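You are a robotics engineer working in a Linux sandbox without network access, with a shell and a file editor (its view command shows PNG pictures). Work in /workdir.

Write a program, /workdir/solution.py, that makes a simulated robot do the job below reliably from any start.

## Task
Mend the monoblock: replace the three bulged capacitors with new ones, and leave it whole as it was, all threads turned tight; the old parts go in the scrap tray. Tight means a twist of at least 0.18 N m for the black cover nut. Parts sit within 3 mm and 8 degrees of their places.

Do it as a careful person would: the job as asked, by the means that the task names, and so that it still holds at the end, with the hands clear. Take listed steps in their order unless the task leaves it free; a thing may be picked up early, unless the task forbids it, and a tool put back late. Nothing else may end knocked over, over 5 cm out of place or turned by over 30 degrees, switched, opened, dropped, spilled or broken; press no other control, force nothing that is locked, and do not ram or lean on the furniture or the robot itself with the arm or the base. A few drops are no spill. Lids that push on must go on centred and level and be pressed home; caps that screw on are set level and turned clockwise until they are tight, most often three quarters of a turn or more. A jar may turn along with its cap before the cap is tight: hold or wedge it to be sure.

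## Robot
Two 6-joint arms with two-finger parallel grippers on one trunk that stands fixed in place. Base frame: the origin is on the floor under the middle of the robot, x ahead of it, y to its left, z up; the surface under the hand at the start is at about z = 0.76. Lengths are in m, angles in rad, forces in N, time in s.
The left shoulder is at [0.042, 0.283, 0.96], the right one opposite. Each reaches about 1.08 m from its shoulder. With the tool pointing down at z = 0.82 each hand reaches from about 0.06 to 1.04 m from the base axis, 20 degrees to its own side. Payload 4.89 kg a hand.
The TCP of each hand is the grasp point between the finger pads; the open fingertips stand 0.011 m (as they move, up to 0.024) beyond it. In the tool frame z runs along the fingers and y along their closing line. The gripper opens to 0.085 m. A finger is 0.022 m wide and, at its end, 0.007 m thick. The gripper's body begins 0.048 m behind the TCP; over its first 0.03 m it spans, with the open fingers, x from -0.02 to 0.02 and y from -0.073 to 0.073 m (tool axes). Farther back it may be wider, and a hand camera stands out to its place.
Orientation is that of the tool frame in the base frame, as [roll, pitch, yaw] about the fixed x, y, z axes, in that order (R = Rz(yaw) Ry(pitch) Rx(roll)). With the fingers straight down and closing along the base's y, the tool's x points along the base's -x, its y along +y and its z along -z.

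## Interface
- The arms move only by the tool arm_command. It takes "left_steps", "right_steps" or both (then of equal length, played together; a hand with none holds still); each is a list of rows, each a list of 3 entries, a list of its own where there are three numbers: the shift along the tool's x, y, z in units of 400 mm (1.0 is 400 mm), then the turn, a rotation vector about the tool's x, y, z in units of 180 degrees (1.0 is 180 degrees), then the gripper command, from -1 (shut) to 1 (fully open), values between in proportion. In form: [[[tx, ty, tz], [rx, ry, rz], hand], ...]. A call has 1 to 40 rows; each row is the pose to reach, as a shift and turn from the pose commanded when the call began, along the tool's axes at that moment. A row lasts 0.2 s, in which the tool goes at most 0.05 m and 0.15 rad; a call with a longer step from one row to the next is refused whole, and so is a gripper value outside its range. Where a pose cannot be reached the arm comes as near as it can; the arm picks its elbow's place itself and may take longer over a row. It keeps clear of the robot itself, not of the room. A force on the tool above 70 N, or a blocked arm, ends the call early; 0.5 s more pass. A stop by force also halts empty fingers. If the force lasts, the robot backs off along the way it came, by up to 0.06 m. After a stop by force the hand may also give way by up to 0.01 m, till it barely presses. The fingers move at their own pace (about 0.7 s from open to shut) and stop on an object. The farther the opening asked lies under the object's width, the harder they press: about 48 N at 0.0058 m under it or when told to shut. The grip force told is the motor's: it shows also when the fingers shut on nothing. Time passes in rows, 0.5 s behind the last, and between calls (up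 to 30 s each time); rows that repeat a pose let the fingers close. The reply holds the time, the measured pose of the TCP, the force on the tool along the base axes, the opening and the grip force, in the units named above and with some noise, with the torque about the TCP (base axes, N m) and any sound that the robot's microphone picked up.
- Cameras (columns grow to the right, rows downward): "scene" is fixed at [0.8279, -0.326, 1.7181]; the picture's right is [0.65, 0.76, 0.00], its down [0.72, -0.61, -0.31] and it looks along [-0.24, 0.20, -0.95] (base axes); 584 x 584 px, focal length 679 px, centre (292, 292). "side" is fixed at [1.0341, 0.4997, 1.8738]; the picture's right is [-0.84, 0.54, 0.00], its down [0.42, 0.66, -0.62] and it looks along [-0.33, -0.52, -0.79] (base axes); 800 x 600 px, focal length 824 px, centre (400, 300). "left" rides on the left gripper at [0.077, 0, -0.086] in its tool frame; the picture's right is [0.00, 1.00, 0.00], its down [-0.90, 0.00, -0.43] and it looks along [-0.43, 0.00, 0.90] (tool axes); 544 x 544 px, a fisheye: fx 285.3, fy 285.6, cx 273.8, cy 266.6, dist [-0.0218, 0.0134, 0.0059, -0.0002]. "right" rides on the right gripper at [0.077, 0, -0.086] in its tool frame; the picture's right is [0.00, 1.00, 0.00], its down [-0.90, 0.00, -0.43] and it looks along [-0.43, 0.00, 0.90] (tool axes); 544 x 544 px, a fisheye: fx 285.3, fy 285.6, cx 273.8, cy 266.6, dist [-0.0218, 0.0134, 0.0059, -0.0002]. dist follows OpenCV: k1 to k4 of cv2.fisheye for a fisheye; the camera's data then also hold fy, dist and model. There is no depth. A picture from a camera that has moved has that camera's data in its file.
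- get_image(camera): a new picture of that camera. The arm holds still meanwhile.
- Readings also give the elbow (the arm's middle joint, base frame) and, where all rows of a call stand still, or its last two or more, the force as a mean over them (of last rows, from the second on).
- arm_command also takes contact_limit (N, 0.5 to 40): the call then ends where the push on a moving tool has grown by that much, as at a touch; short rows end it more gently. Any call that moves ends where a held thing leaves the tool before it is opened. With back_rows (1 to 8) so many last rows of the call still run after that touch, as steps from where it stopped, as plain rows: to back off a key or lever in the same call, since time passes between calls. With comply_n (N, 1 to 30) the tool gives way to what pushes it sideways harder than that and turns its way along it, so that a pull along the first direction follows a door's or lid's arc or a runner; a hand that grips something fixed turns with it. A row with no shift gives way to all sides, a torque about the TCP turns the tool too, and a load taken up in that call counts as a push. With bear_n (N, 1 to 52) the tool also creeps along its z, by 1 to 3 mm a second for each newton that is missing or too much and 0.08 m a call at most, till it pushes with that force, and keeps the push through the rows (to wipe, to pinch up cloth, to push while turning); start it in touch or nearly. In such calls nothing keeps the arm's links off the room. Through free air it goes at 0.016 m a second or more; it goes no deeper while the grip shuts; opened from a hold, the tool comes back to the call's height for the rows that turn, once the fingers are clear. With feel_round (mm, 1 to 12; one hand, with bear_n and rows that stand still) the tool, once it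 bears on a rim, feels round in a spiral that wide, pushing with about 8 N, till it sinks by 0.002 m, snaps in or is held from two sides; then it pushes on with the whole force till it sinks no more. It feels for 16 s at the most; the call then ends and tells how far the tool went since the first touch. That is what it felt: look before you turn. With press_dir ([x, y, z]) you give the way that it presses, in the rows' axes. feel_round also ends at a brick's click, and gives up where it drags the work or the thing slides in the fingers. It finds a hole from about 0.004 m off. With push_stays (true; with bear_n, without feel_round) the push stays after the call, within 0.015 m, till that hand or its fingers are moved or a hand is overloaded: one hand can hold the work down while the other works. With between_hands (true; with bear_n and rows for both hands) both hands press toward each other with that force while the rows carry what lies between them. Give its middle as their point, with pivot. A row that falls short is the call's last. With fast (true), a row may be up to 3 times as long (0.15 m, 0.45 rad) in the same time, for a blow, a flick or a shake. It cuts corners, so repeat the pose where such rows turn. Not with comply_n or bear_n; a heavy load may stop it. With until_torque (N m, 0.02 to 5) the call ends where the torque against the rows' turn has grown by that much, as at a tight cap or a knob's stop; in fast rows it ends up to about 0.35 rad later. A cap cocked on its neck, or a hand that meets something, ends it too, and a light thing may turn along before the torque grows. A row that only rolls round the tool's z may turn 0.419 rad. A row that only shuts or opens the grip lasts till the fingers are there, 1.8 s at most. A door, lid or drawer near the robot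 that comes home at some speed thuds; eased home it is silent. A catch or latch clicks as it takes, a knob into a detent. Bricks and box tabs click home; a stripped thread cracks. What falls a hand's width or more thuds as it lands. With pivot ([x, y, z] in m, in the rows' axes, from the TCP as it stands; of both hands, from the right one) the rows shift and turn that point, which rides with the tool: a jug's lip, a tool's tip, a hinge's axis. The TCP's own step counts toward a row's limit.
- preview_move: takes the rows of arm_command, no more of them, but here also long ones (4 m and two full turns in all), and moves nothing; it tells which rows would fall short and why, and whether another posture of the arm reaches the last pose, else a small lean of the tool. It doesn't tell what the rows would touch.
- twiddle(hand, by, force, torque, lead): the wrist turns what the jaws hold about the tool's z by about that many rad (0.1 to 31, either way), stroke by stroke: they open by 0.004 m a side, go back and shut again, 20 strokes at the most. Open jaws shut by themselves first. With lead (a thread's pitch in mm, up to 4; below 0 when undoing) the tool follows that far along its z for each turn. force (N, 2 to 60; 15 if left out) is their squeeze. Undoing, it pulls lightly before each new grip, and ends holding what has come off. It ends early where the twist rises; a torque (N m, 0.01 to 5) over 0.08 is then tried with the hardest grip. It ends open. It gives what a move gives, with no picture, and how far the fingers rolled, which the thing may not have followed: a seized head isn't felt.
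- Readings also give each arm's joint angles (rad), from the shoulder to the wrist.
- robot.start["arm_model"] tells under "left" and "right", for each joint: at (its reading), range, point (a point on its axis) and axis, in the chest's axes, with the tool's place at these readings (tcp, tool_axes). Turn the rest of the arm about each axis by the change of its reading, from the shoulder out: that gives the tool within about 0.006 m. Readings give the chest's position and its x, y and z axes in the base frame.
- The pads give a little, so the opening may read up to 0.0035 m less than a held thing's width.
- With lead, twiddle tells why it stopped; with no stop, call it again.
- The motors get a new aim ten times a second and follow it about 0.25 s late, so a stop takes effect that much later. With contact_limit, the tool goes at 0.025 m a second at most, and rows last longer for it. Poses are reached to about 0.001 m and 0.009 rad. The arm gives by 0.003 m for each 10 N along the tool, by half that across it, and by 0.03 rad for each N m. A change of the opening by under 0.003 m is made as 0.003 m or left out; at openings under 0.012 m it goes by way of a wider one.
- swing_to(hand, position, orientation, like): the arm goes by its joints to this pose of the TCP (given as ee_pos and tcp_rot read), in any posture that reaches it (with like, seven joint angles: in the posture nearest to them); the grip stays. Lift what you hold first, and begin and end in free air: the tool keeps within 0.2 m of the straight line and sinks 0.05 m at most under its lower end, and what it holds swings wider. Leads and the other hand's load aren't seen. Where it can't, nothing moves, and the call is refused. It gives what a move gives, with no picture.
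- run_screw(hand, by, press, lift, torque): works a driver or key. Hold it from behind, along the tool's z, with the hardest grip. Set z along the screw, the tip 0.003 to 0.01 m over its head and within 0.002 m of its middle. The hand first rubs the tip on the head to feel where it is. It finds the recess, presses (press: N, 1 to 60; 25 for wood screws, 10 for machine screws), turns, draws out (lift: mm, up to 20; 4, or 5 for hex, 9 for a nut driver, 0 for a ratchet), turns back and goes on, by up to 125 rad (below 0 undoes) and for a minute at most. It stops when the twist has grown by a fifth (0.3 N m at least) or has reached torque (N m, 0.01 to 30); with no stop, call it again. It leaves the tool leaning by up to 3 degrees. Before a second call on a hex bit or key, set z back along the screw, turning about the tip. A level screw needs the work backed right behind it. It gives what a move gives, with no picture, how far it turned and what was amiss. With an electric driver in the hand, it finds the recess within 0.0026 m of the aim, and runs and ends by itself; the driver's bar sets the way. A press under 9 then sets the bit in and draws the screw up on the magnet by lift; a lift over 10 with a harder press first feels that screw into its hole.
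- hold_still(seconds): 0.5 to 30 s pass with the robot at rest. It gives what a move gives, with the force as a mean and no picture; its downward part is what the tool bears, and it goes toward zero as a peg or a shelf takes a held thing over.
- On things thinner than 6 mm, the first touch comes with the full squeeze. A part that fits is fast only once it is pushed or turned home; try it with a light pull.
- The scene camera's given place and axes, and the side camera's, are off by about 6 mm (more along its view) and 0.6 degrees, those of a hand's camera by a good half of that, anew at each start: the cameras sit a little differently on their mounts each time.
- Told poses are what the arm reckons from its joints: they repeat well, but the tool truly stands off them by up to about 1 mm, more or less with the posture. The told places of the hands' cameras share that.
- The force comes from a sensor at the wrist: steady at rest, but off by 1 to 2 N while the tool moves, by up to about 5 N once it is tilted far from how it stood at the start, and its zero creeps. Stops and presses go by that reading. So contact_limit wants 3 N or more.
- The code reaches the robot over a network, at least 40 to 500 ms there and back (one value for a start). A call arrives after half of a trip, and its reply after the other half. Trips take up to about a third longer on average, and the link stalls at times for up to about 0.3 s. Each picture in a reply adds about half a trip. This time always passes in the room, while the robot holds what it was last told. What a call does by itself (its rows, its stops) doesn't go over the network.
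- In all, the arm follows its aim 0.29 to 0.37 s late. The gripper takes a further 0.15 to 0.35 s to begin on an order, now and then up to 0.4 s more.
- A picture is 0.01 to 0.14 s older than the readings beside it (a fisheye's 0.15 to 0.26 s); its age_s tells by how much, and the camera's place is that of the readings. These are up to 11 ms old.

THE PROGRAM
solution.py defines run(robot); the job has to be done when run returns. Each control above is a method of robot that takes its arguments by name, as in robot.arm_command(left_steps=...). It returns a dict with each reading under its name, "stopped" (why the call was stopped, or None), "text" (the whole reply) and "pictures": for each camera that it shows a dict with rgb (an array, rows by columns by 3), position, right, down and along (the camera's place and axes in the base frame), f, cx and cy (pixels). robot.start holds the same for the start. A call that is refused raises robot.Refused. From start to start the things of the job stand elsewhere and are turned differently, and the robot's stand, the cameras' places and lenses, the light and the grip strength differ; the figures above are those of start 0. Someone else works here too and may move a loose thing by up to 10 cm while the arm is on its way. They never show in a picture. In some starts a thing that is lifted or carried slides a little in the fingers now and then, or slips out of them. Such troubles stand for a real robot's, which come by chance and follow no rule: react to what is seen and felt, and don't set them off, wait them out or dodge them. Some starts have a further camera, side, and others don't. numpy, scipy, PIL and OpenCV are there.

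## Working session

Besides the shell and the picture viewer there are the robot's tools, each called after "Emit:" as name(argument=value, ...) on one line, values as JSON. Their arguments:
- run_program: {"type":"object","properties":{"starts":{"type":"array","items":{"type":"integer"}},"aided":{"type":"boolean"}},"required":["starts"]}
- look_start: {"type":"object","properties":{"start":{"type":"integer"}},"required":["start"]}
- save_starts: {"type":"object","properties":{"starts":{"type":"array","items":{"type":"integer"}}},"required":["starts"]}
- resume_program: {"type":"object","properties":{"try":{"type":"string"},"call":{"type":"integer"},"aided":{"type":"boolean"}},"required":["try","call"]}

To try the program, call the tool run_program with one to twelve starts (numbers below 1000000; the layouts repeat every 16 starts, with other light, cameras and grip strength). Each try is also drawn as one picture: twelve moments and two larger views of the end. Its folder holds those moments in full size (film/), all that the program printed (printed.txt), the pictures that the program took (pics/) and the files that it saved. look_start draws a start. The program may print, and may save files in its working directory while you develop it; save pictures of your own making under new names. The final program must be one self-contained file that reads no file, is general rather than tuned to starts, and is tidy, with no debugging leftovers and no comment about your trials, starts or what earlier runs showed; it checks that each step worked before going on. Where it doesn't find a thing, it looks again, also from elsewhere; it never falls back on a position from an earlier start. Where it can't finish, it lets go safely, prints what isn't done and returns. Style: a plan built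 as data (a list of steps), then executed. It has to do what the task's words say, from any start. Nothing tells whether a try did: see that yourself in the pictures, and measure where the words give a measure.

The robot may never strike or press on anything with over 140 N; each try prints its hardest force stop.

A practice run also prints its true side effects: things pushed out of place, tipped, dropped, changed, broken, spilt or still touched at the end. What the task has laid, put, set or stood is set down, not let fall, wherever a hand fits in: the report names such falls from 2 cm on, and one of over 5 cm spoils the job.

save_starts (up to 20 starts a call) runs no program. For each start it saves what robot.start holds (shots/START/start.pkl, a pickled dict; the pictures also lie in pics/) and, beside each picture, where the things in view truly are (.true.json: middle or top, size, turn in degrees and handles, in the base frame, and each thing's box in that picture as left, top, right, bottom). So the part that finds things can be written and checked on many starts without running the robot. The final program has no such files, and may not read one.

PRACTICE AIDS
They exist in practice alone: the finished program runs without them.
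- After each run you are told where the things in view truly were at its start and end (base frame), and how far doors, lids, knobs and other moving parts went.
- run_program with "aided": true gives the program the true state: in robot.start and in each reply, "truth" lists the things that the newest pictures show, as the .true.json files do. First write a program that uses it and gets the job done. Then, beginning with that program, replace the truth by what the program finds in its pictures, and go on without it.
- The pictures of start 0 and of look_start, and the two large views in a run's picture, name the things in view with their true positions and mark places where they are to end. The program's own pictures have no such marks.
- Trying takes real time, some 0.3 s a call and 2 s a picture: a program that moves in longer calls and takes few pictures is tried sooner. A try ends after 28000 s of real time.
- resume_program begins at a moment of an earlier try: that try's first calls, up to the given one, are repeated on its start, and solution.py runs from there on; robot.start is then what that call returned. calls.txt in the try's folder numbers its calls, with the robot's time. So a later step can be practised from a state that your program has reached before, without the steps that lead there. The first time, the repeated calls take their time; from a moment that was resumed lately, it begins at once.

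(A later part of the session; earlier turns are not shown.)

```bash
cd /workdir && cat dev/g_job.py dev/h_run.py
```

```text
# ---------------------------------------------------------------- the job

SURVEY = [(-0.14, 0.27, 0.27, 0.0, 0.0), (-0.19, 0.13, 0.22, 0.1, -0.5), (-0.12, 0.03, 0.27, 0.8, 0.1),
          (-0.03, 0.27, 0.22, 1.4, -0.45), (0.0, 0.12, 0.29, 1.7, 0.45), (0.11, 0.04, 0.26, 2.8, 0.5),
          (0.10, 0.24, 0.25, 2.7, 0.1), (-0.02, 0.42, 0.25, 2.0, -0.1)]
LEAD = 0.001 / (2 * np.pi)
TIGHT = 0.27


class Job(Worker):
    def __init__(self, robot):
        self.board, self.tray, self.foams = Board(), Tray(), [Foam(0.065), Foam(0.03)]
        self.chassis, self.cover, self.bar = Chassis(pose()), Cover(pose(UP * 0.03)), Bar(pose((ROW, 0, 0.054)))
        self.nuts = [Nut(pose((0, y, LID))) for y in STUDS]
        self.bulged = [Cap("brown", shifted(Cap.upright(QUARTER), (ROW, y, CIRCUIT))) for y in SOCKETS]
        self.spares, self.views = [], []
        super().__init__(robot, [self.board, self.tray, self.chassis, self.cover, self.bar] + self.foams + self.nuts + self.bulged)

    @property
    def loose(self):
        return [cap for cap in self.spares if not cap.mounted and cap.frame is not None]

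    @property
    def fitter(self):
        """The hand that works on the capacitors."""
        return self.nearest(self.foams[0].middle())

    # ---- finding things

    def follow(self, body):
        """Puts all that is mounted where this part of the monoblock says."""
        base = body.frame @ inverse(body.seat)
        for thing in self.room.things:
            if thing.mounted:
                thing.frame = base @ thing.seat

    def find_monoblock(self, hand, spot, rise=0.05):
        """Finds it from above a spot of the chassis."""
        body = self.cover if self.cover.mounted else self.chassis
        views = self.locate(hand, body, carry(inverse(body.seat), spot), rise)
        self.follow(body)
        return views

    def sits_home(self, thing, views):
        """Whether a part shows in its seat; one that does not is taken to have fallen."""
        if thing.mounted:
            frame, match = thing.refit(views, thing.frame)
            if match < GOOD_MATCH or np.linalg.norm((frame - thing.frame)[:3, 3]) > 0.0025:
                thing.drop(thing.frame)
        return thing.mounted

    def glance(self):
        """A first, rough place of the monoblock, from the fixed cameras."""
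        names = [name for name in ("scene", "side") if name in self.link.robot.start["pictures"]]
        views = [View(self.link.call("get_image", camera=name)["pictures"][name]) for name in names]
        views += [hand.look() for hand in self.hands]
        seeds = candidates(views, self.cover.looks[0], self.room.bench + 0.042, (0.75, 0), (0.3, 0.45), 1)
        if not seeds:
            self.withdraw()
            raise Trouble("the monoblock is not to be seen")
        self.cover.frame = seeds[0]
        self.follow(self.cover)

    def survey(self):
        """Pictures from all round with both hands: they calibrate the cameras and show where everything is."""
        room, sets, middle = self.room, [], self.chassis.frame @ pose(self.dice.normal(0, 0.005, 3))
        for hand in (self.left, self.right):
            side, views = np.sign(hand.chain.base[1]), []
            hand.opening = 0.085
            for x, y, z, yaw, tilt in SURVEY:
                axes = fingers_down(-side * yaw, tilt)
                tool = pose(carry(middle, (x, side * y, z)) - axes @ hand.camera[:3, 3], axes)
                self.go(hand, hand.chain.within_reach(tool, 0.01))
                views.append(hand.look())
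            sets.append((hand, views, *calibrate(views, room.bench + 0.005)))
        room.bench, self.views = np.mean([level for *_, level in sets]), []
        for hand, views, mount, level in sets:
            hand.mount = shifted(mount, unit(np.mean([view.told[2, :3] for view in views], 0)) * (room.bench - level))
            for view in views:
                view.frame = view.told @ hand.mount
            self.views += views
        middle = self.chassis.frame[:3, 3] * [1, 1, 0] + UP * room.bench
        wanted = [(self.cover, 0.042, 0.15), (self.board, 0, 0.2)] + [(thing, 0, (0.25, 0.5)) for thing in [self.tray] + self.foams]
        for thing in room.things:
            thing.frame = None
        for thing, height, reach in wanted:
            if not thing.find(self.views, room, middle + UP * height, reach):
                self.glance()
                raise Trouble(f"the {thing.name} is not to be seen")
        self.follow(self.cover)
        self.note_spares(self.views)
        if len(self.loose) < len(SOCKETS):
            self.hunt()

    def hunt(self):
        """Looks for the new capacitors from close by."""
        views = []
        for place in carry(self.board.frame, grid((0.15, -0.03), (0.24, 0.08, -0.08, -0.24), [0.03])):
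            views += self.circle(self.nearest(place), place, 0.12)
        self.note_spares(views)

    def note_spares(self, views):
        """Lists the loose new capacitors anew, and maps the clutter around them."""
        room, fitted = self.room, [cap for cap in self.spares if cap.mounted]
        room.things[:] = [thing for thing in room.things if thing not in self.spares]
        self.spares = fitted[:]
        for frame, match in Cap("blue").search(views, room, self.board.frame[:3, 3] + [0.06, 0, 0], (0.22, 0.5), 12):
            if match > GOOD_MATCH and len(self.spares) < len(SOCKETS) and all(apart(frame, cap.frame) > 0.015 for cap in fitted):
                self.spares.append(Cap("blue"))
                self.spares[-1].frame = frame
                self.spares[-1].read_ends(views, room)
        room.things += self.spares
        room.map(self.views, self.board, self.loose)

    # ---- the cover, the bar and other loose parts

    def crowding(self, frames, rim, wish):
        """What it costs that a thing with that rim, at each of the frames, lies near the work."""
        costs = 0.3 * (frames[:, 2, 3] < self.room.bench + BOARD_HEIGHT / 2)
        for other in self.loose + self.foams + [self.chassis, self.tray]:
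            gap = outline_distance(other.solids()[0], carry(frames, rim)).min(1)
            costs += 4 * np.maximum(wish * (0.4 if other in (self.chassis, self.tray) else 1) - gap, 0)
        return costs

    def put_aside(self, hand, taker=None, handy=None):
        """Sets the held part down on bare ground, out of the way; where it is handy for the taker if one is named."""
        thing, home = hand.held, (hand.now @ hand.hold)[:3, 3]
        rim = thing.balls()[:, :3]
        frames = self.room.free_spots(rim, thing.looks[0].colour, yaw_of(self.board.frame) + np.arange(4) * QUARTER, 0.012)
        if thing is not self.cover:
            home[:2] = self.board.frame[0, 3] - 0.085, home[1] + 0.3 * (home[1] - self.chassis.frame[1, 3])
        costs = np.linalg.norm(frames[:, :3, 3] - home, axis=1) + self.crowding(frames, rim[::3], 0.16 if thing is self.cover else 0.06)
        if taker:
            costs += 10 * np.maximum(np.linalg.norm((frames[:, :3, 3] - taker.chain.base)[:, :2], axis=1) - 0.87, 0)
        if not self.set_down(hand, frames @ thing.resting(0.0, hand.hold), costs, handy):
            raise Trouble(f"there is no free place for the {thing.name}")
        if self.sight(thing, hand.look()) is None:
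            self.locate(hand, thing)

    def lies_clear(self, thing):
        """Whether a part lies flat on the board or the bench, off the monoblock."""
        gap = outline_distance(self.chassis.solids()[0], carry(thing.frame, thing.balls()[:, :3])).min()
        return gap > 0 and thing.frame[2, 2] > 0.995 and thing.frame[2, 3] < self.room.bench + BOARD_HEIGHT + 0.004

    def grab(self, hands, thing):
        """Picks a part up in whatever way there is. Returns the hand."""
        if not (way := self.choose(hands, thing, *thing.grasps()) or self.choose(hands, thing, *thing.grasps(), least=-0.003)):
            raise Trouble(f"the {thing.name} lies where the hands cannot take it")
        self.pick(thing, *way)
        return way[0]

    def clear_away(self, thing):
        """Finds a loose part, and moves it till it lies flat on bare ground."""
        for _ in range(4):
            self.locate(self.nearest(thing.middle()), thing, rise=0.06)
            if self.lies_clear(thing):
                thing.fallen = False
                return
            self.put_aside(self.grab([self.other(self.fitter), self.fitter], thing))
        raise Trouble(f"the {thing.name} does not come to lie flat")

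    def fetch(self, hands, thing, grasps, costs, sequel=lambda hand, grasp: True):
        """Picks a loose part up in one of these ways, after moving it to a handier place if need be. Returns the hand."""
        def handy(frame):
            gaps = self.room.leeway(hands[0], frame @ grasps, thing.width + 0.013, lift=thing.clear_height + 0.02)
            return any(sequel(hands[0], grasp) for grasp in grasps[gaps > 0.004])

        for _ in range(3):
            self.locate(hands[0] if hands[0].reaches(thing.middle()) else self.nearest(thing.middle()), thing)
            if self.lies_clear(thing) and (way := self.choose(hands, thing, grasps, costs, sequel)):
                self.pick(thing, *way)
                return way[0]
            self.put_aside(self.grab([hands[0], self.other(hands[0])], thing), hands[0], handy)
        raise Trouble(f"the {thing.name} cannot be gripped the right way")

    def hands_for(self, thing, frame):
        """Both hands, the one first that can best work with a part at a frame."""
        grasps, costs = thing.grasps()
        for limit in np.unique(costs):
            for hand in (self.other(self.fitter), self.fitter):
                if (hand.chain.joints(pose(UP * (thing.clear_height + 0.03)) @ frame @ grasps[costs <= limit])[1] > 0.004).any():
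                    return hand, self.other(hand)
        raise Trouble(f"the {thing.name} is out of reach")

    def take_off(self, thing):
        """Lifts the cover or the bar off the monoblock."""
        if not thing.mounted:
            return self.clear_away(thing)
        views = self.find_monoblock(self.hands_for(thing, thing.frame)[0], carry(thing.seat, UP * thing.looks[0].high), 0.06)
        if thing is self.bar:
            if not self.bar.find(views, self.room, reach=0.06):
                raise Trouble("the hold-down bar is not to be seen")
            if carry(inverse(self.chassis.frame), self.bar.middle())[0] < 0:
                self.turn_about()
        self.put_aside(self.grab(self.hands_for(thing, thing.frame), thing))

    def turn_about(self):
        """The sockets have turned out to be on the chassis's other side."""
        half_turn = flat_pose(0, 0, 0, np.pi)
        self.chassis.frame = self.chassis.frame @ half_turn
        for thing in [self.cover] + self.nuts:
            thing.seat = half_turn @ thing.seat
        self.follow(self.chassis)

    def bring_to_seat(self, hand, above):
        """Carries the held part to above its seat, following the monoblock if that has moved. Returns the seat's frame."""
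        thing = hand.held
        view = self.bring(hand, self.chassis.frame @ thing.seat, above)
        if thing is not self.cover and self.sight(self.chassis, view) is None:
            self.find_monoblock(hand, thing.seat[:3, 3], 0.08)
            self.bring(hand, self.chassis.frame @ thing.seat, above)
        return self.chassis.frame @ thing.seat

    def put_back(self, thing):
        """Sets the bar on its pegs or the cover on its studs."""
        def reaches_seat(hand, grasp):
            return self.room.leeway(hand, self.chassis.frame @ thing.seat @ grasp, thing.width + 0.012, [thing], above)[0] > 0

        if thing.fallen:
            self.clear_away(thing)
        above, spot = thing.clear_height + 0.016, thing.seat[:3, 3] * [1, 1, 0] + UP * CIRCUIT
        views = self.find_monoblock(self.hands_for(thing, self.chassis.frame @ thing.seat)[0], spot, 0.1)
        if thing is self.cover and not self.sits_home(self.bar, views):
            self.put_back(self.bar)
            raise Trouble("the hold-down bar had come off its pegs")
        hand = self.fetch(self.hands_for(thing, self.chassis.frame @ thing.seat), thing, *thing.grasps(), reaches_seat)
        for attempt in range(3):
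            seat = self.bring_to_seat(hand, above)
            if 0.003 < self.lower(hand, seat, thing.clear_height) < above and attempt:
                hand.feel_round(10, 4)
            if abs(hand.load_above(seat)) < 0.003:
                self.release(hand, seat)
                thing.mounted = True
                return
            hand.shift(UP * (above - hand.load_above(seat)))
        raise Trouble(f"the {thing.name} does not go down into its place")

    # ---- nuts

    def nut_work(self, nut):
        """Who turns a nut on its stud, how far the tool leans for that, and half the angle of a stroke."""
        frame = self.chassis.frame @ nut.seat
        near = self.nearest(frame[:3, 3])
        for tilt, half in ((0.0, 2.8), (-0.1, 1.0), (-0.2, 1.0)):
            for hand in (near, self.other(near)):
                tools = [self.nut_pose(hand, nut, frame, tilt, turn) for turn in np.linspace(-half, half, 15)]
                if (self.room.leeway(hand, tools, 0.034, [nut, self.cover, self.chassis]) > 0).all():
                    return hand, tilt, half
        raise Trouble("a cover nut is out of reach")

    def nut_pose(self, hand, nut, frame, tilt, turn):
        return flat_pose(*frame[:3, 3]) @ nut.grasp(hand.facing(frame[:3, 3]) + turn, tilt)

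    def backed_off(self, nut):
        return nut.frame[2, 3] - (self.chassis.frame @ nut.seat)[2, 3]

    def wind(self, hand, nut, angle, lead=LEAD, rest=0, **options):
        """Turns the tool about the nut's axis, following the thread. Returns why it stopped early, or None."""
        start, before = hand.aim, hand.now
        upright = start[2, 2] < -0.9995
        centre = carry(start, (0, 0, 0) if upright else hand.hold[:3, 3])
        turns = vec(np.linspace(0, angle, int(abs(angle) / (0.4 if upright else 0.14)) + 2)[1:], [angle] * rest)
        stopped = hand.play([shifted(swivelled(start, centre, turn), UP * lead * turn) for turn in turns], **options)
        if nut.frame is not None:
            nut.frame = shifted(nut.frame, UP * lead * (angle + wrap(yaw_of(hand.now) - yaw_of(before) - angle)))
        return stopped

    def regrip(self, hand, nut, angle):
        """Turns the open fingers round the nut and grips again. Returns the twist that they read while free."""
        hand.grip(nut.width + 0.009)
        free = hand.twist
        self.wind(hand, nut, angle, 0.0)
        free, hand.unladen = (free + hand.twist) / 2, hand.push
        if not hand.pinch(nut.width):
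            raise Trouble("the fingers have lost the cover nut")
        return free

    def grip_nut(self, nut, sense):
        """Takes hold of a nut on its stud, at the start of a stroke in that sense."""
        hand, tilt, half = self.nut_work(nut)
        views = self.find_monoblock(hand, carry(nut.seat, UP * 0.014), 0.04)
        frame, match = fit(views, nut.looks, nut.frame, (0.003, 0.003, 0.004, 0, 0, 0))
        if match < GOOD_MATCH:
            nut.mounted = False
            raise Trouble("a cover nut is not on its stud")
        nut.frame = frame
        grasp = inverse(frame) @ self.nut_pose(hand, nut, frame, tilt, -sense * half)
        self.hover(hand, nut, grasp, nut.width + 0.011)
        self.take_hold(hand, nut, grasp)
        return hand, half

    def unscrew(self, nut):
        if nut.mounted:
            hand, half = self.grip_nut(nut, 1)
            for _ in range(int(80 / (2 * half))):
                if self.wind(hand, nut, 2 * half):
                    raise Trouble("a cover nut does not turn")
                if self.backed_off(nut) > 0.0025 and not hand.holds_fast():
                    self.lift(hand, nut, 0.012)
                    return self.put_aside(hand)
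                self.regrip(hand, nut, -2 * half)
            raise Trouble("a cover nut does not come off")
        self.clear_away(nut)

    def start_thread(self, nut):
        """Sets a nut level on its stud and turns it till the thread has taken. Keeps hold of it."""
        if nut.fallen:
            self.clear_away(nut)
        hand, tilt, half = self.nut_work(nut)
        self.find_monoblock(hand, carry(nut.seat, UP * nut.clear_height), 0.045)
        self.fetch([hand], nut, *nut.top_grasps([tilt]))
        for attempt in range(5):
            top = self.chassis.frame @ nut.seat @ pose(UP * nut.clear_height)
            yaw = yaw_of(self.nut_pose(hand, nut, top, tilt, half) @ hand.hold)
            top = flat_pose(*top[:3, 3] + vec(self.dice.normal(0, 0.0004 * attempt, 2), 0), yaw)
            if self.sight(self.cover, self.bring(hand, top, 0.025)) is None:
                self.find_monoblock(hand, carry(nut.seat, UP * nut.clear_height), 0.06)
                continue
            if abs(self.lower(hand, top)) < 0.004:
                self.wind(hand, nut, -2 * half)
                if hand.holds_fast():
                    hand.held, nut.mounted, nut.frame = None, True, flat_pose(*(hand.now @ hand.hold)[:3, 3])
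                    self.regrip(hand, nut, 2 * half)
                    return hand, half
            hand.shift(UP * 0.015)
        raise Trouble("a cover nut does not take its thread")

    def tighten(self, hand, nut, free):
        """Turns on little by little, reading the twist at rest, till it is good or the fingers slip at one that will do."""
        twists = [0.0]
        for _ in range(26):
            self.wind(hand, nut, -0.06 if twists[-1] < 0.7 * TIGHT else -0.035, rest=2)
            twists.append(hand.twist - free)
            if np.mean(twists[-2:]) > TIGHT:
                return True
        return np.convolve(twists[:-6], np.ones(3) / 3).max() > 0.2

    def screw_on(self, nut):
        hand, half = self.grip_nut(nut, -1) if nut.mounted else self.start_thread(nut)
        start = yaw_of(hand.aim)

        def back():
            return self.regrip(hand, nut, (start - yaw_of(hand.aim) + 0.2) % (2 * np.pi) - 0.2)

        for _ in range(int(70 / (2 * half))):
            if self.wind(hand, nut, -2 * half, until_torque=0.12) and self.tighten(hand, nut, back()):
                hand.grip(nut.width + 0.011)
                hand.slide(backed(hand.aim, 0.025), 0.014)
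                if self.backed_off(nut) > 0.003:
                    raise Trouble("a cover nut binds above the cover")
                return
            back()
        raise Trouble("a cover nut does not get tight")

    # ---- bulged capacitors

    def pull(self, hand, cap):
        """Pulls a capacitor out of its socket while the other hand holds the chassis down."""
        holder = self.other(hand)
        self.find_monoblock(hand, carry(cap.seat, -UP * Cap.HALF), 0.06)
        rests, levers = self.chassis.rests(cap.seat[1, 3])
        clear = self.room.leeway(holder, pose(UP * 0.004) @ rests, 0.0) > 0.003
        rests, levers = pose(UP * 0.012) @ rests[clear], np.minimum(levers[clear], 1.0)
        holding = [np.vstack([arm_balls(holder, t, 0.0) for t in (shifted(rest, -UP * 0.012), rest, backed(rest, HOVER))]) for rest in rests]
        grasps, costs = cap.top_grasps()
        tools, opening = cap.frame @ grasps, Cap.width + 0.012
        costs += 0.4 * tools[:, 1, 0] * np.sign(holder.chain.base[1]) - 2 * tools[:, 1, 2] * np.sign(holder.chain.base[1])
        costs += 0.2 * self.dice.random(len(costs)) + 10 * (self.room.leeway(hand, tools, opening, [cap], 0.025) < 0.003)
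        pairs = []
        for k in np.argsort(costs)[:min(16, (costs < 5).sum())]:
            pulling = np.vstack([arm_balls(hand, shifted(tools[k], UP * z), Cap.width) for z in (0, 0.022)])
            gaps = np.array([ball_gap(balls, pulling) for balls in holding])
            pairs += [(30 * min(gap, 0.018) + lever, grasps[k], rest) for gap, lever, rest in zip(gaps, levers, rests) if gap > 0.005]
        if not pairs:
            raise Trouble("the two hands find no room at a bulged capacitor")
        _, grasp, rest = max(pairs, key=lambda pair: pair[0])
        self.hover(hand, cap, grasp, opening)
        self.take_hold(hand, cap, grasp)
        holder.opening = 0.0
        self.go(holder, backed(rest, HOVER), alone=False)
        try:
            holder.slide(rest, 0.014)
            holder.press(32)
            self.lift(hand, cap, 0.022, limit=40, step=0.002)
        finally:
            holder.play([rest] + straight(rest, backed(rest, HOVER), 0.014))

    def discard(self, hand, contents):
        """Sets the held capacitor down in the tray, away from its contents, so that it topples across the tray."""
        spots = grid(np.linspace(-0.048, 0.048, 13), (0, -0.012, 0.012), [0.004])
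        ways = [hand.held.resting(yaw, hand.hold) for yaw in (QUARTER, -QUARTER, 0, np.pi)]
        room = np.minimum(cdist(spots, contents).min(1, initial=1), 0.04)
        costs = (np.abs(spots[:, 1]) / 2 - room - np.abs(spots[:, 0]) / 10)[:, None] + (0, 0, 0.02, 0.02)
        if not self.set_down(hand, self.tray.frame @ spread(ways, spots), costs.ravel(), base=self.tray):
            raise Trouble("there is no free place in the scrap tray")

    def scrap(self, cap):
        hand = self.fitter
        for _ in range(3):
            contents = self.tray.contents(self.locate(hand, self.tray, rise=0.07))
            grown, self.tray.filled = len(contents) - self.tray.filled, len(contents)
            if not cap.mounted:
                if grown > 35:
                    cap.frame = None
                    return
                self.locate(hand, cap, outside=[self.tray])
                cap.mounted = np.linalg.norm(cap.middle() - (self.chassis.frame @ cap.seat)[:3, 3]) < 0.004
            if cap.mounted:
                self.pull(hand, cap)
            elif way := self.choose([hand], cap, *cap.grasps()) or self.choose([hand], cap, *cap.top_grasps()):
                self.pick(cap, *way)
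            else:
                break
            self.discard(hand, contents)
        raise Trouble("a bulged capacitor is not in the scrap tray")

    # ---- new capacitors

    def examine(self):
        """Looks closely at the next new capacitor. Returns it, and whether it stands with its stripe showing."""
        if not self.loose or min(cap.tries for cap in self.loose) > 6:
            self.hunt()
        if not self.loose:
            raise Trouble("no new capacitor is to be seen")
        cap = min(self.loose, key=lambda cap: (cap.tries > 3) + (not cap.standing) / 2 + apart(cap.frame, self.foams[0].frame))
        cap.tries += 4
        views = self.locate(self.fitter if self.fitter.reaches(cap.middle()) else self.nearest(cap.middle()), cap)
        cap.tries -= 3
        cap.read_ends(views, self.room)
        if outline_distance(self.board.solids()[0], cap.middle()) > -0.02:
            self.room.map(self.views + views, self.board, self.loose)
        marked = cap.read_stripe(views, cap.frame) if cap.standing else None
        cap.frame = cap.frame if marked is None else marked
        return cap, marked is not None

    def stand(self, hand):
        """Stands the held capacitor with its pins in a foam strip's slot; tells whether that could be done."""
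        view = self.check_hold(hand)
        view.usable[:] = 1
        if (marked := hand.held.read_stripe([view], view.tool @ hand.hold)) is not None:
            hand.hold = inverse(view.tool) @ marked
        elif hand.hold[2, 2] < 0.9:
            return False
        for foam in self.foams:
            frames = foam.berths()
            if self.set_down(hand, frames, self.crowding(frames, np.zeros((1, 3)), 0.12), base=foam, clear=Cap.PINS):
                return True
        return False

    def lay_out(self, hand):
        """Lays the held capacitor on the board where the fitter can take it at a slant."""
        rim, slant = heading(np.arange(8) * np.pi / 4) * 0.03, cap_grasp(0.0, 0.91, 1, 0, 0)
        spots = self.room.free_spots(rim, "blue", [0.0], 0.004)
        costs = self.crowding(spots, rim, 0.03) + np.linalg.norm(spots[:, :3, 3] - self.foams[0].middle(), axis=1)
        frames = spread([hand.held.resting(yaw, hand.hold) for yaw in np.arange(12) * np.pi / 6], spots[:, :3, 3])

        def handy(frame):
            return self.room.leeway(self.fitter, axial_frame(frame[:3, 3], frame[:3, 2]) @ slant, 0.04)[0] > 0.005

        if not self.set_down(hand, frames, np.repeat(costs, 12) + 0.02 * self.dice.random(len(frames)), handy):
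            raise Trouble("there is no free place for a new capacitor")

    def move_on(self, cap):
        """Brings a new capacitor a step nearer to standing in the foam."""
        hands = [self.fitter, self.other(self.fitter)]

        def stands(hand, grasp):
            frames = np.concatenate([foam.berths() for foam in self.foams])
            return any(True for _ in self.berths(hand, inverse(grasp), Cap.width + 0.016, frames, np.zeros(len(frames))))

        if cap.misses < 2 and (way := self.choose(hands, cap, *cap.slanted_grasps(), stands, 0.0015)):
            self.pick(cap, *way)
            if not self.stand(way[0]):
                self.lay_out(way[0])
        elif way := self.choose(hands, cap, *cap.grasps()) or self.choose(hands, cap, *cap.grasps(), least=-0.003):
            self.pick(cap, *way)
            self.lay_out(way[0])
        else:
            cap.tries += 3
            raise Trouble("a new capacitor lies where the hands cannot take it")

    def plug_in(self, hand, cap):
        """Feels the held capacitor's pins into their socket and pushes it home."""
        for force in (30, 30, 38, 45):
            seat = self.bring_to_seat(hand, 0.024)
            if self.lower(hand, seat, Cap.PINS) < Cap.PINS + 0.003:
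                hand.feel_round(force, 3)
                if hand.heard("snap") or hand.load_above(seat) < 0.002 and hand.holds_fast():
                    self.release(hand, seat)
                    cap.mounted = True
                    return
            hand.shift(UP * 0.015)
        raise Trouble("a new capacitor does not go into its socket")

    def fit_new(self, y):
        hand, top = self.fitter, (ROW, y, CIRCUIT + 2 * Cap.HALF)
        for _ in range(8):
            if cap := next((cap for cap in self.spares if cap.mounted and cap.seat[1, 3] == y), None):
                if self.sits_home(cap, self.find_monoblock(hand, top, 0.06)):
                    return
                raise Trouble("a new capacitor does not sit home")
            cap, marked = self.examine()
            if marked:
                cap.seat = self.chassis.socket(self.find_monoblock(hand, top, 0.06), y)
                seat = self.chassis.frame @ cap.seat
                if way := self.choose([hand], cap, *cap.top_grasps(), lambda hand, grasp: self.room.leeway(
                        hand, seat @ grasp, Cap.width + 0.012, [cap])[0] > 0.002):
                    self.pick(cap, *way)
                    self.plug_in(hand, cap)
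                    continue
            self.move_on(cap)
        raise Trouble("no new capacitor could be brought to its socket")

    # ---- after trouble

    def let_go(self):
        """Brings both hands into free air, empty."""
        for hand in self.hands:
            if not hand.held and self.room.clearance([hand.now], hand.balls())[0] < 0.02:
                hand.relax()
                hand.grip(min(hand.width + 0.008, 0.085))
                hand.slide(hand.chain.within_reach(backed(hand.aim, 0.03)), 0.005, contact_limit=15)
        for hand in self.hands:
            if hand.held in self.bulged:
                self.discard(hand, self.tray.contents(self.locate(hand, self.tray, rise=0.07)))
            elif hand.held in self.spares:
                if not self.stand(hand):
                    self.lay_out(hand)
            elif hand.held:
                self.put_aside(hand)

    def set_down_anywhere(self):
        for hand in self.hands:
            if hand.held:
                hand.feel(-UP * 0.25)
                self.release(hand, hand.now @ hand.hold)

    def withdraw(self):
        for hand in self.hands:
            self.park(hand)


def plan(job):
    """The job as a list of steps: what each does, and the call that does it."""
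    return [
        ("find the monoblock", job.glance),
        ("look the bench over", job.survey),
        *[("unscrew a cover nut", job.unscrew, nut) for nut in job.nuts],
        ("lift off the cover", job.take_off, job.cover),
        ("lift off the hold-down bar", job.take_off, job.bar),
        *[("pull a bulged capacitor and scrap it", job.scrap, cap) for cap in job.bulged],
        *[("fit a new capacitor", job.fit_new, y) for y in SOCKETS],
        ("put the hold-down bar back", job.put_back, job.bar),
        ("put the cover back", job.put_back, job.cover),
        *[("screw a cover nut tight", job.screw_on, nut) for nut in job.nuts[::-1]],
        ("take the hands clear", job.withdraw),
    ]


def attempt(name, action, *things):
    """Tells whether the action worked, and prints why if it did not."""
    try:
        action(*things)
        return True
    except Trouble as trouble:
        print(f"{name}: {trouble}")
        return False


def carry_out(job, name, action, *things):
    """Tries a step a few times, letting go in between. Tells whether it worked."""
    for _ in range(6):
        if attempt(name, action, *things):
            return True
        if not any(attempt("let go", job.let_go) for _ in range(3)):
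            attempt("let go", job.set_down_anywhere)
    return False


def run(robot):
    job = Job(robot)
    steps = plan(job)
    while steps and carry_out(job, *steps[0]):
        steps.pop(0)
    if steps:
        attempt("take the hands clear", job.withdraw)
        print("Not done:", "; ".join(name for name, *_ in steps))
    else:
        print("The monoblock is mended.")
```

```bash
cd /workdir && cat dev/b_hand.py dev/f_skills.py
```

```text
# ---------------------------------------------------------------- cameras

class View:
    """One picture with the camera that took it."""

    def __init__(self, picture, mount=np.eye(4)):
        self.rgb = np.asarray(picture["rgb"], np.float32)
        axes = np.stack([picture["right"], picture["down"], picture["along"]], 1)
        self.told = pose(picture["position"], Rotation.from_matrix(axes).as_matrix())
        self.frame = self.told @ mount
        self.focal = vec(picture["f"], picture.get("fy", picture["f"]))
        self.centre = vec(picture["cx"], picture["cy"])
        self.fisheye = picture.get("model") == "fisheye"
        self.dist = vec(picture.get("dist", []), np.zeros(5))[:5]
        rows, columns = np.indices(self.rgb.shape[:2])
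        lens = np.hypot(columns - self.centre[0], rows - self.centre[1]) < 1.05 * self.focal[0]
        self.usable = (lens | (not self.fisheye)).astype(np.uint8)
        self.layers, self.tool = {}, None

    @property
    def eye(self):
        return self.frame[:3, 3]

    def pixels(self, points):
        p = (np.asarray(points) - self.eye) @ self.frame[:3, :3]
        k = self.dist
        if self.fisheye:
            r = np.hypot(p[..., 0], p[..., 1]) + 1e-12
            angle = np.arctan2(r, p[..., 2])
            a2 = np.minimum(angle * angle, 2.0)
            flat = p[..., :2] * (angle * (1 + a2 * (k[0] + a2 * (k[1] + a2 * (k[2] + a2 * k[3])))) / r)[..., None]
        else:
            flat = p[..., :2] / np.maximum(p[..., 2:], 1e-6)
            r2 = np.minimum((flat * flat).sum(-1), 1.0)
            flat = flat * (1 + r2 * (k[0] + r2 * (k[1] + r2 * k[4])))[..., None]
        return self.centre + self.focal * flat

    def hide(self, tool, balls):
        """Marks the pixels that these balls of a tool cover as not usable."""
        centres = carry(tool, balls[:, :3])
        depth = (centres - self.eye) @ self.frame[:3, 2]
        sizes = self.focal[0] * (1.25 * balls[:, 3] + 0.001) / np.linalg.norm(centres - self.eye, axis=1)
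        for (u, v), size in zip(self.pixels(centres[depth > 0.02]), sizes[depth > 0.02]):
            cv2.circle(self.usable, (int(u), int(v)), int(size + 1), 0, -1)

    def hide_load(self, balls):
        """Marks all that lies behind a held thing as not usable."""
        points = carry(self.tool, (balls[:, None, :3] + 2 * balls[:, None, 3:] * grid(*[(-0.6, 0.6)] * 3)).reshape(-1, 3))
        cv2.fillConvexPoly(self.usable, cv2.convexHull(self.pixels(points).astype(np.int32)), 0)

    def sample(self, image, points, outside=0):
        """Values of an image of this view at points in the room."""
        uv = self.pixels(points).astype(np.float32)
        flat = uv.reshape(-1, 2)
        rows = np.concatenate([flat, np.zeros((512 - len(flat) % 512, 2), np.float32)]).reshape(-1, 512, 2)
        values = cv2.remap(image, rows, None, cv2.INTER_LINEAR, borderValue=(outside,) * 4)
        return values.reshape(-1, *image.shape[2:])[:len(flat)].reshape(uv.shape[:-1] + image.shape[2:])


# ---------------------------------------------------------------- arms

class Link:
    """The line to the robot; keeps the newest readings."""

    def __init__(self, robot):
        self.robot, self.last = robot, robot.start

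    def call(self, name, **arguments):
        try:
            reply = getattr(self.robot, name)(**arguments)
        except self.robot.Refused as refusal:
            raise Trouble(f"the robot refused {name}: {refusal}") from refusal
        if "t" in reply:
            self.last = reply
        return reply


class Hand:
    """One arm with its gripper and camera."""

    def __init__(self, link, side):
        self.link, self.side = link, side
        self.chain = Chain(link.robot.start, side)
        self.aim = self.now
        self.opening = min(self.width, 0.085)
        self.mount = np.eye(4)
        self.camera = inverse(self.now) @ View(link.robot.start["pictures"][side]).told
        self.held, self.hold, self.held_width = None, np.eye(4), 0.0
        self.unladen = self.push

    def reading(self, name):
        return np.array(self.link.last[f"{self.side}_{name}"], float)

    @property
    def now(self):
        return pose(self.reading("ee_pos"), Rotation.from_euler("xyz", self.reading("tcp_rot")).as_matrix())

    @property
    def width(self):
        return float(self.reading("grip_width"))

    @property
    def push(self):
        """The upward force on the tool."""
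        return float(self.reading("force")[2])

    @property
    def twist(self):
        return float(self.reading("ft_torque")[2])

    def facing(self, point):
        """The yaw at which the camera is between the shoulder and a point."""
        return float(bearing(point - self.chain.base))

    def reaches(self, point):
        return np.linalg.norm((point - self.chain.base)[:2]) < 0.93

    def load_balls(self):
        if not self.held:
            return np.zeros((0, 4))
        balls = self.held.balls()
        return np.c_[carry(self.hold, balls[:, :3]), balls[:, 3]]

    def load_above(self, frame):
        return (self.now @ self.hold)[2, 3] - frame[2, 3]

    def balls(self):
        """Balls in the tool frame that wrap the gripper and what it holds."""
        return np.vstack([tool_balls(max(self.width, self.opening)), self.load_balls()])

    def heard(self, sound):
        return any(sound in line for line in self.link.last["text"].splitlines() if "heard" in line)

    def play(self, poses, **options):
        """Runs through the poses. Returns why it stopped early, or None."""
        grip = float(np.clip(self.opening / 0.085 * 2 - 1, -1, 1))
        for first in range(0, len(poses), 40):
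            part, back = poses[first:first + 40], inverse(self.aim)
            steps = [back @ t for t in part]
            rows = [[(s[:3, 3] / 0.4).tolist(), (Rotation.from_matrix(s[:3, :3]).as_rotvec() / np.pi).tolist(), grip]
                    for s in steps]
            reply = self.link.call("arm_command", **{f"{self.side}_steps": rows}, **options)
            stopped = reply["stopped"] or ("out of reach" if "out of reach" in reply["text"] else None)
            self.aim = part[-1]
            if stopped or "bear_n" in options:
                same_axes = np.allclose(steps[-1][:3, :3], np.eye(3), atol=1e-6) and "measured one" not in reply["text"]
                self.aim = pose(self.now[:3, 3], (self.aim if same_axes else self.now)[:3, :3])
            if self.held and (self.width < self.held_width - 0.004 or "left the tool" in reply["text"]):
                lost, self.held = self.held, None
                lost.drop(self.now @ self.hold)
                raise Trouble(f"the {lost.name} slipped out of the fingers")
            if stopped:
                return stopped
        return None

    def slide(self, target, step=0.04, rest=0, **options):
        return self.play(straight(self.aim, target, step) + [target] * rest, **options)

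    def shift(self, by, step=0.04, rest=0, **options):
        return self.slide(shifted(self.aim, by), step, rest, **options)

    def feel(self, by, step=0.002, limit=4.0):
        """Shifts slowly till it touches something; tells whether it did."""
        return self.shift(by, step, contact_limit=limit) is not None

    def feel_round(self, force, radius):
        """Feels round for the way down, and pushes."""
        self.play([self.aim] * 3, bear_n=force, feel_round=radius, press_dir=(-self.aim[2, :3]).tolist())

    def settle(self, target, point=(0, 0, 0), within=0.0003):
        """In free air: brings a point of the tool to where it is at the target pose."""
        for _ in range(3):
            if np.linalg.norm(turn_between(self.now, self.aim)) > 0.014:
                self.aim = self.now
            elif np.linalg.norm(miss := carry(target, point) - carry(self.now, point)) < within:
                return
            else:
                self.aim = shifted(target, -miss)
            self.slide(target, rest=1)

    def relax(self):
        """Takes the strain off the arm."""
        self.slide(pose(self.now[:3, 3], self.aim[:3, :3]))

    def press(self, force):
        """Feels its way down and bears on what it meets."""
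        self.unladen = self.push
        if not self.feel(-UP * 0.022):
            raise Trouble("the fingers found nothing to bear on")
        for _ in range(8):
            if (lack := force - (self.push - self.unladen)) < 4:
                return
            self.shift(-UP * lack / 3500, 0.003, rest=1)
        raise Trouble("what the fingers bear on gives way")

    def holds_fast(self):
        """A light pull at what the fingers grip."""
        start, height = self.aim, self.now[2, 3]
        self.shift(UP * (height + 0.0025 - start[2, 3]), rest=2)
        if self.push > self.unladen - 3 and self.now[2, 3] - height > 0.001:
            return False
        self.slide(start)
        return True

    def grip(self, opening):
        self.opening = opening
        self.play([self.aim])

    def pinch(self, width):
        """Grips hard; tells whether something of that width is between the fingers."""
        self.grip(width - 0.007 if width > 0.015 else 0.0)
        return abs(self.width - width + 0.0005) < 0.0028

    def look(self):
        view = View(self.link.call("get_image", camera=self.side)["pictures"][self.side], self.mount)
        view.tool = view.told @ inverse(self.camera)
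        view.hide(view.tool, tool_balls(self.width))
        return view


# ---------------------------------------------------------------- handling

class Worker:
    """Both arms at the bench: going, looking, picking up and setting down."""

    def __init__(self, robot, things):
        self.link = Link(robot)
        self.hands = self.right, self.left = Hand(self.link, "right"), Hand(self.link, "left")
        self.room = Room(0.76, things)
        self.dice = np.random.default_rng(0)

    def other(self, hand):
        return self.left if hand is self.right else self.right

    def nearest(self, point):
        return min(self.hands, key=lambda hand: np.linalg.norm(point - hand.chain.base))

    def park(self, hand):
        place = pose((0.5, np.sign(hand.chain.base[1]) * 0.45, self.room.bench + 0.29), fingers_down())
        if apart(hand.aim, place) > 0.02:
            self.go(hand, place, alone=False)

    def go(self, hand, goal, alone=True):
        other = self.other(hand)
        if alone:
            self.park(other)
        if np.linalg.norm(hand.aim[:3, 3] - hand.now[:3, 3]) > 0.002 and abs(hand.push) < 3:
            hand.aim = pose(hand.now[:3, 3], hand.aim[:3, :3])
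        if stopped := hand.play(route(self.room, hand, goal, arm_balls(other, other.now, other.width))):
            raise Trouble(f"the {hand.side} arm was stopped on its way: {stopped}")

    # ---- looking

    def circle(self, hand, point, rise):
        """Pictures of a point from three sides."""
        if not hand.held:
            hand.opening = 0.085
        above = pose(point + UP * rise, fingers_down(hand.facing(point)))
        for _ in range(30):
            above = hand.chain.within_reach(above, 0.006)
            tools = [swivelled(above, above[:3, 3], turn) for turn in np.linspace(-2, 2, 11)]
            if self.room.clearance(tools, hand.balls()).min() > 0.012:
                break
            above = shifted(above, UP * 0.008)
        if abs(wrap(yaw_of(hand.aim) - yaw_of(tools[0]))) > abs(wrap(yaw_of(hand.aim) - yaw_of(tools[-1]))):
            tools.reverse()
        self.go(hand, tools[0])
        views = [hand.look()]
        for part in (tools[1:6], tools[6:]):
            hand.play(part + part[-1:])
            views.append(hand.look())
        for view in views if hand.held else []:
            view.hide_load(hand.load_balls())
        return views

    def locate(self, hand, thing, spot=None, rise=0.05, outside=()):
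        """Finds a thing from close by, above a spot of it; from higher up if it is not where it was."""
        higher = 0.0
        for _ in range(6):
            known = thing.frame
            views = self.circle(hand, thing.middle() if spot is None else carry(known, spot), rise + higher)
            if not thing.find(views, self.room, reach=0.13 + higher, outside=outside):
                higher += 0.07
            elif higher or np.linalg.norm((thing.frame - known)[:3, 3]) > 0.025:
                higher = 0.0
            else:
                return views
            if higher > 0.15:
                break
        raise Trouble(f"the {thing.name} is not to be seen")

    def sight(self, thing, view):
        """The thing's frame as one picture shows it; None if it is not where it is known to be."""
        frame, match = fit([view], thing.looks, thing.frame, (0.005, 0.005, 0.0001, 0, 0, 0.05), 0.006, np.eye(3))
        return frame if match > 0.6 * GOOD_MATCH and apart(frame, thing.frame) < thing.play else None

    def check_hold(self, hand):
        """Measures how the held thing sits in the fingers. Returns the picture."""
        view, slack = hand.look(), (0.003, 0.0002, 0.0015, 0.003, 0.04, 0.003)
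        frame, match = fit([view], hand.held.held_looks(), view.tool @ hand.hold, slack, 0.006, view.tool[:3, :3])
        if match > GOOD_MATCH:
            hand.hold = inverse(view.tool) @ frame
        return view

    # ---- picking up

    def choose(self, hands, thing, grasps, costs, sequel=None, least=0.0005):
        """The cheapest clear way to take a thing, for which the sequel finds a way on: hand, grasp, opening."""
        options = []
        spans = np.array([thing.span(grasp) for grasp in grasps])
        for rank, hand in enumerate(hands):
            for span in np.unique(spans):
                for play, cost in ((0.013, 0.0), (0.005, 0.25)):
                    k = np.flatnonzero(spans == span)
                    tools = thing.frame @ grasps[k]
                    gaps = self.room.leeway(hand, tools, span + play, [thing], thing.clear_height + 0.016)
                    prices = (costs[k] + cost + 0.5 * rank + 120 * np.maximum(0.004 - gaps, 0)
                              + 0.03 * np.abs(hand.chain.joints(tools)[0][:, 5]) + (0.1 + 0.5 * thing.misses) * self.dice.random(len(k)))
                    options += [(price, hand, grasps[i], span + play) for price, i, gap in zip(prices, k, gaps) if gap > least]
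        for _, hand, grasp, opening in sorted(options, key=lambda option: option[0])[:60]:
            if sequel is None or sequel(hand, grasp):
                return hand, grasp, opening
        return None

    def hover(self, hand, thing, grasp, opening):
        """Goes before a thing and makes sure that it is still there."""
        hand.opening = opening
        self.go(hand, backed(thing.frame @ grasp, HOVER))
        view = hand.look()
        if all(self.sight(part, view) is None for part in self.room.things if part is thing or part.mounted and thing.mounted):
            raise Trouble(f"the {thing.name} is no longer where it was")

    def take_hold(self, hand, thing, grasp):
        """From hovering: goes in, gently, and shuts the fingers on the thing."""
        target, span = thing.frame @ grasp, thing.span(grasp)
        tips = UP * tip_depth(span)
        thing.misses += 1
        hand.settle(backed(target, HOVER), tips, 0.0012)
        blocked = hand.shift(target[:3, 2] * (HOVER - 0.022), 0.01, contact_limit=5)
        if not blocked:
            hand.settle(backed(target, 0.022), tips, 0.0006)
            blocked = hand.feel(target[:3, 2] * 0.022, 0.003)
        if blocked:
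            if (target[:3, 3] - hand.now[:3, 3]) @ target[:3, 2] > 0.0025:
                raise Trouble(f"something is in the fingers' way to the {thing.name}")
            hand.shift(UP * 0.001)
        hand.unladen = hand.push
        if not hand.pinch(span):
            raise Trouble(f"the fingers did not close on the {thing.name}")
        hand.hold, thing.misses = inverse(grasp), 0
        hand.hold[[0, 2], 3] = (inverse(hand.now) @ thing.frame)[[0, 2], 3]

    def lift(self, hand, thing, by, limit=15, step=0.004):
        """Lifts what the fingers grip; lets it back if it does not come free."""
        start, was = hand.aim, (thing.frame, thing.mounted)
        hand.held, hand.held_width, thing.frame, thing.mounted = thing, hand.width, None, False
        stopped = hand.shift(UP * by, step, contact_limit=limit)
        if stopped and not hand.heard("pop") or hand.push < hand.unladen - 8:
            hand.held, (thing.frame, thing.mounted) = None, was
            hand.slide(start, step, contact_limit=limit)
            raise Trouble(f"the {thing.name} does not come free")

    def pick(self, thing, hand, grasp, opening):
        self.hover(hand, thing, grasp, opening)
        self.take_hold(hand, thing, grasp)
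        self.lift(hand, thing, thing.clear_height + 0.012)

    # ---- setting down

    def berths(self, hand, hold, opening, frames, costs, sequel=None):
        """Those of the frames at which the hand can set down a thing that it holds so, the cheapest first."""
        joints, spare = hand.chain.joints(frames @ inverse(hold))
        order = np.argsort(costs + 0.02 * np.abs(joints[:, 5] - hand.chain.joints(hand.aim)[0][5]))
        frames = frames[order[spare[order] > 0.004]]
        for batch in np.array_split(frames[:2000], min(len(frames) // 100 + 1, 20)):
            gaps = self.room.leeway(hand, pose(UP * 0.004) @ batch @ inverse(hold), opening)
            yield from (frame for frame in batch[gaps > 0.004] if sequel is None or sequel(frame))

    def bring(self, hand, frame, above):
        """Carries the held thing to above a frame. Returns a picture of what is around it."""
        self.go(hand, hand.chain.within_reach(shifted(frame @ inverse(hand.hold), UP * above), 0.002))
        view = self.check_hold(hand)
        view.hide_load(hand.load_balls())
        return view

    def lower(self, hand, frame, clear=0.0):
        """Lowers the held thing to a frame till it bears. Returns how far above the frame that was."""
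        near = shifted(frame @ inverse(hand.hold), UP * (clear + 0.005))
        hand.slide(shifted(near, (hand.aim[:3, 3] - near[:3, 3]) * [0, 0, 1]))
        hand.unladen = hand.push
        if not hand.slide(near, 0.005, contact_limit=5) and hand.push < hand.unladen + 3:
            hand.settle(near, hand.hold[:3, 3])
            hand.feel(-UP * (clear + 0.013), 0.0015, 3.0)
        return hand.load_above(frame)

    def release(self, hand, frame):
        """Opens the fingers and draws them back."""
        thing, hand.held = hand.held, None
        thing.frame = frame
        hand.relax()
        hand.grip(hand.width + 0.012)
        hand.slide(hand.chain.within_reach(backed(hand.aim, HOVER), 0.002), 0.014)

    def set_down(self, hand, frames, costs, sequel=None, base=None, clear=0.0):
        """Sets the held thing down at one of the frames, which may lie on a base. Tells whether one would do."""
        tried, heights = [], []
        for frame in self.berths(hand, hand.hold, hand.width + 0.016, frames, costs, sequel):
            if len(tried) < 4 and all(apart(frame, other) > 0.015 for other in tried):
                tried.append(frame)
                view = self.bring(hand, frame, clear + 0.02)
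                if base and (seen := self.sight(base, view)) is not None:
                    frame = seen @ inverse(base.frame) @ frame
                elif base:
                    known = base.frame
                    self.locate(hand, base)
                    if apart(known, base.frame) > 0.002:
                        raise Trouble(f"the {base.name} is no longer where it was")
                    self.bring(hand, frame, clear + 0.02)
                heights.append(self.lower(hand, frame, clear))
                level_ground = not clear and len(heights) > 1 and np.ptp(heights[-2:]) < 0.0015 and heights[-1] > -0.007
                if abs(heights[-1]) < (0.003 if clear else 0.004) or level_ground:
                    self.release(hand, frame)
                    return True
                hand.shift(UP * 0.015)
        return False
```

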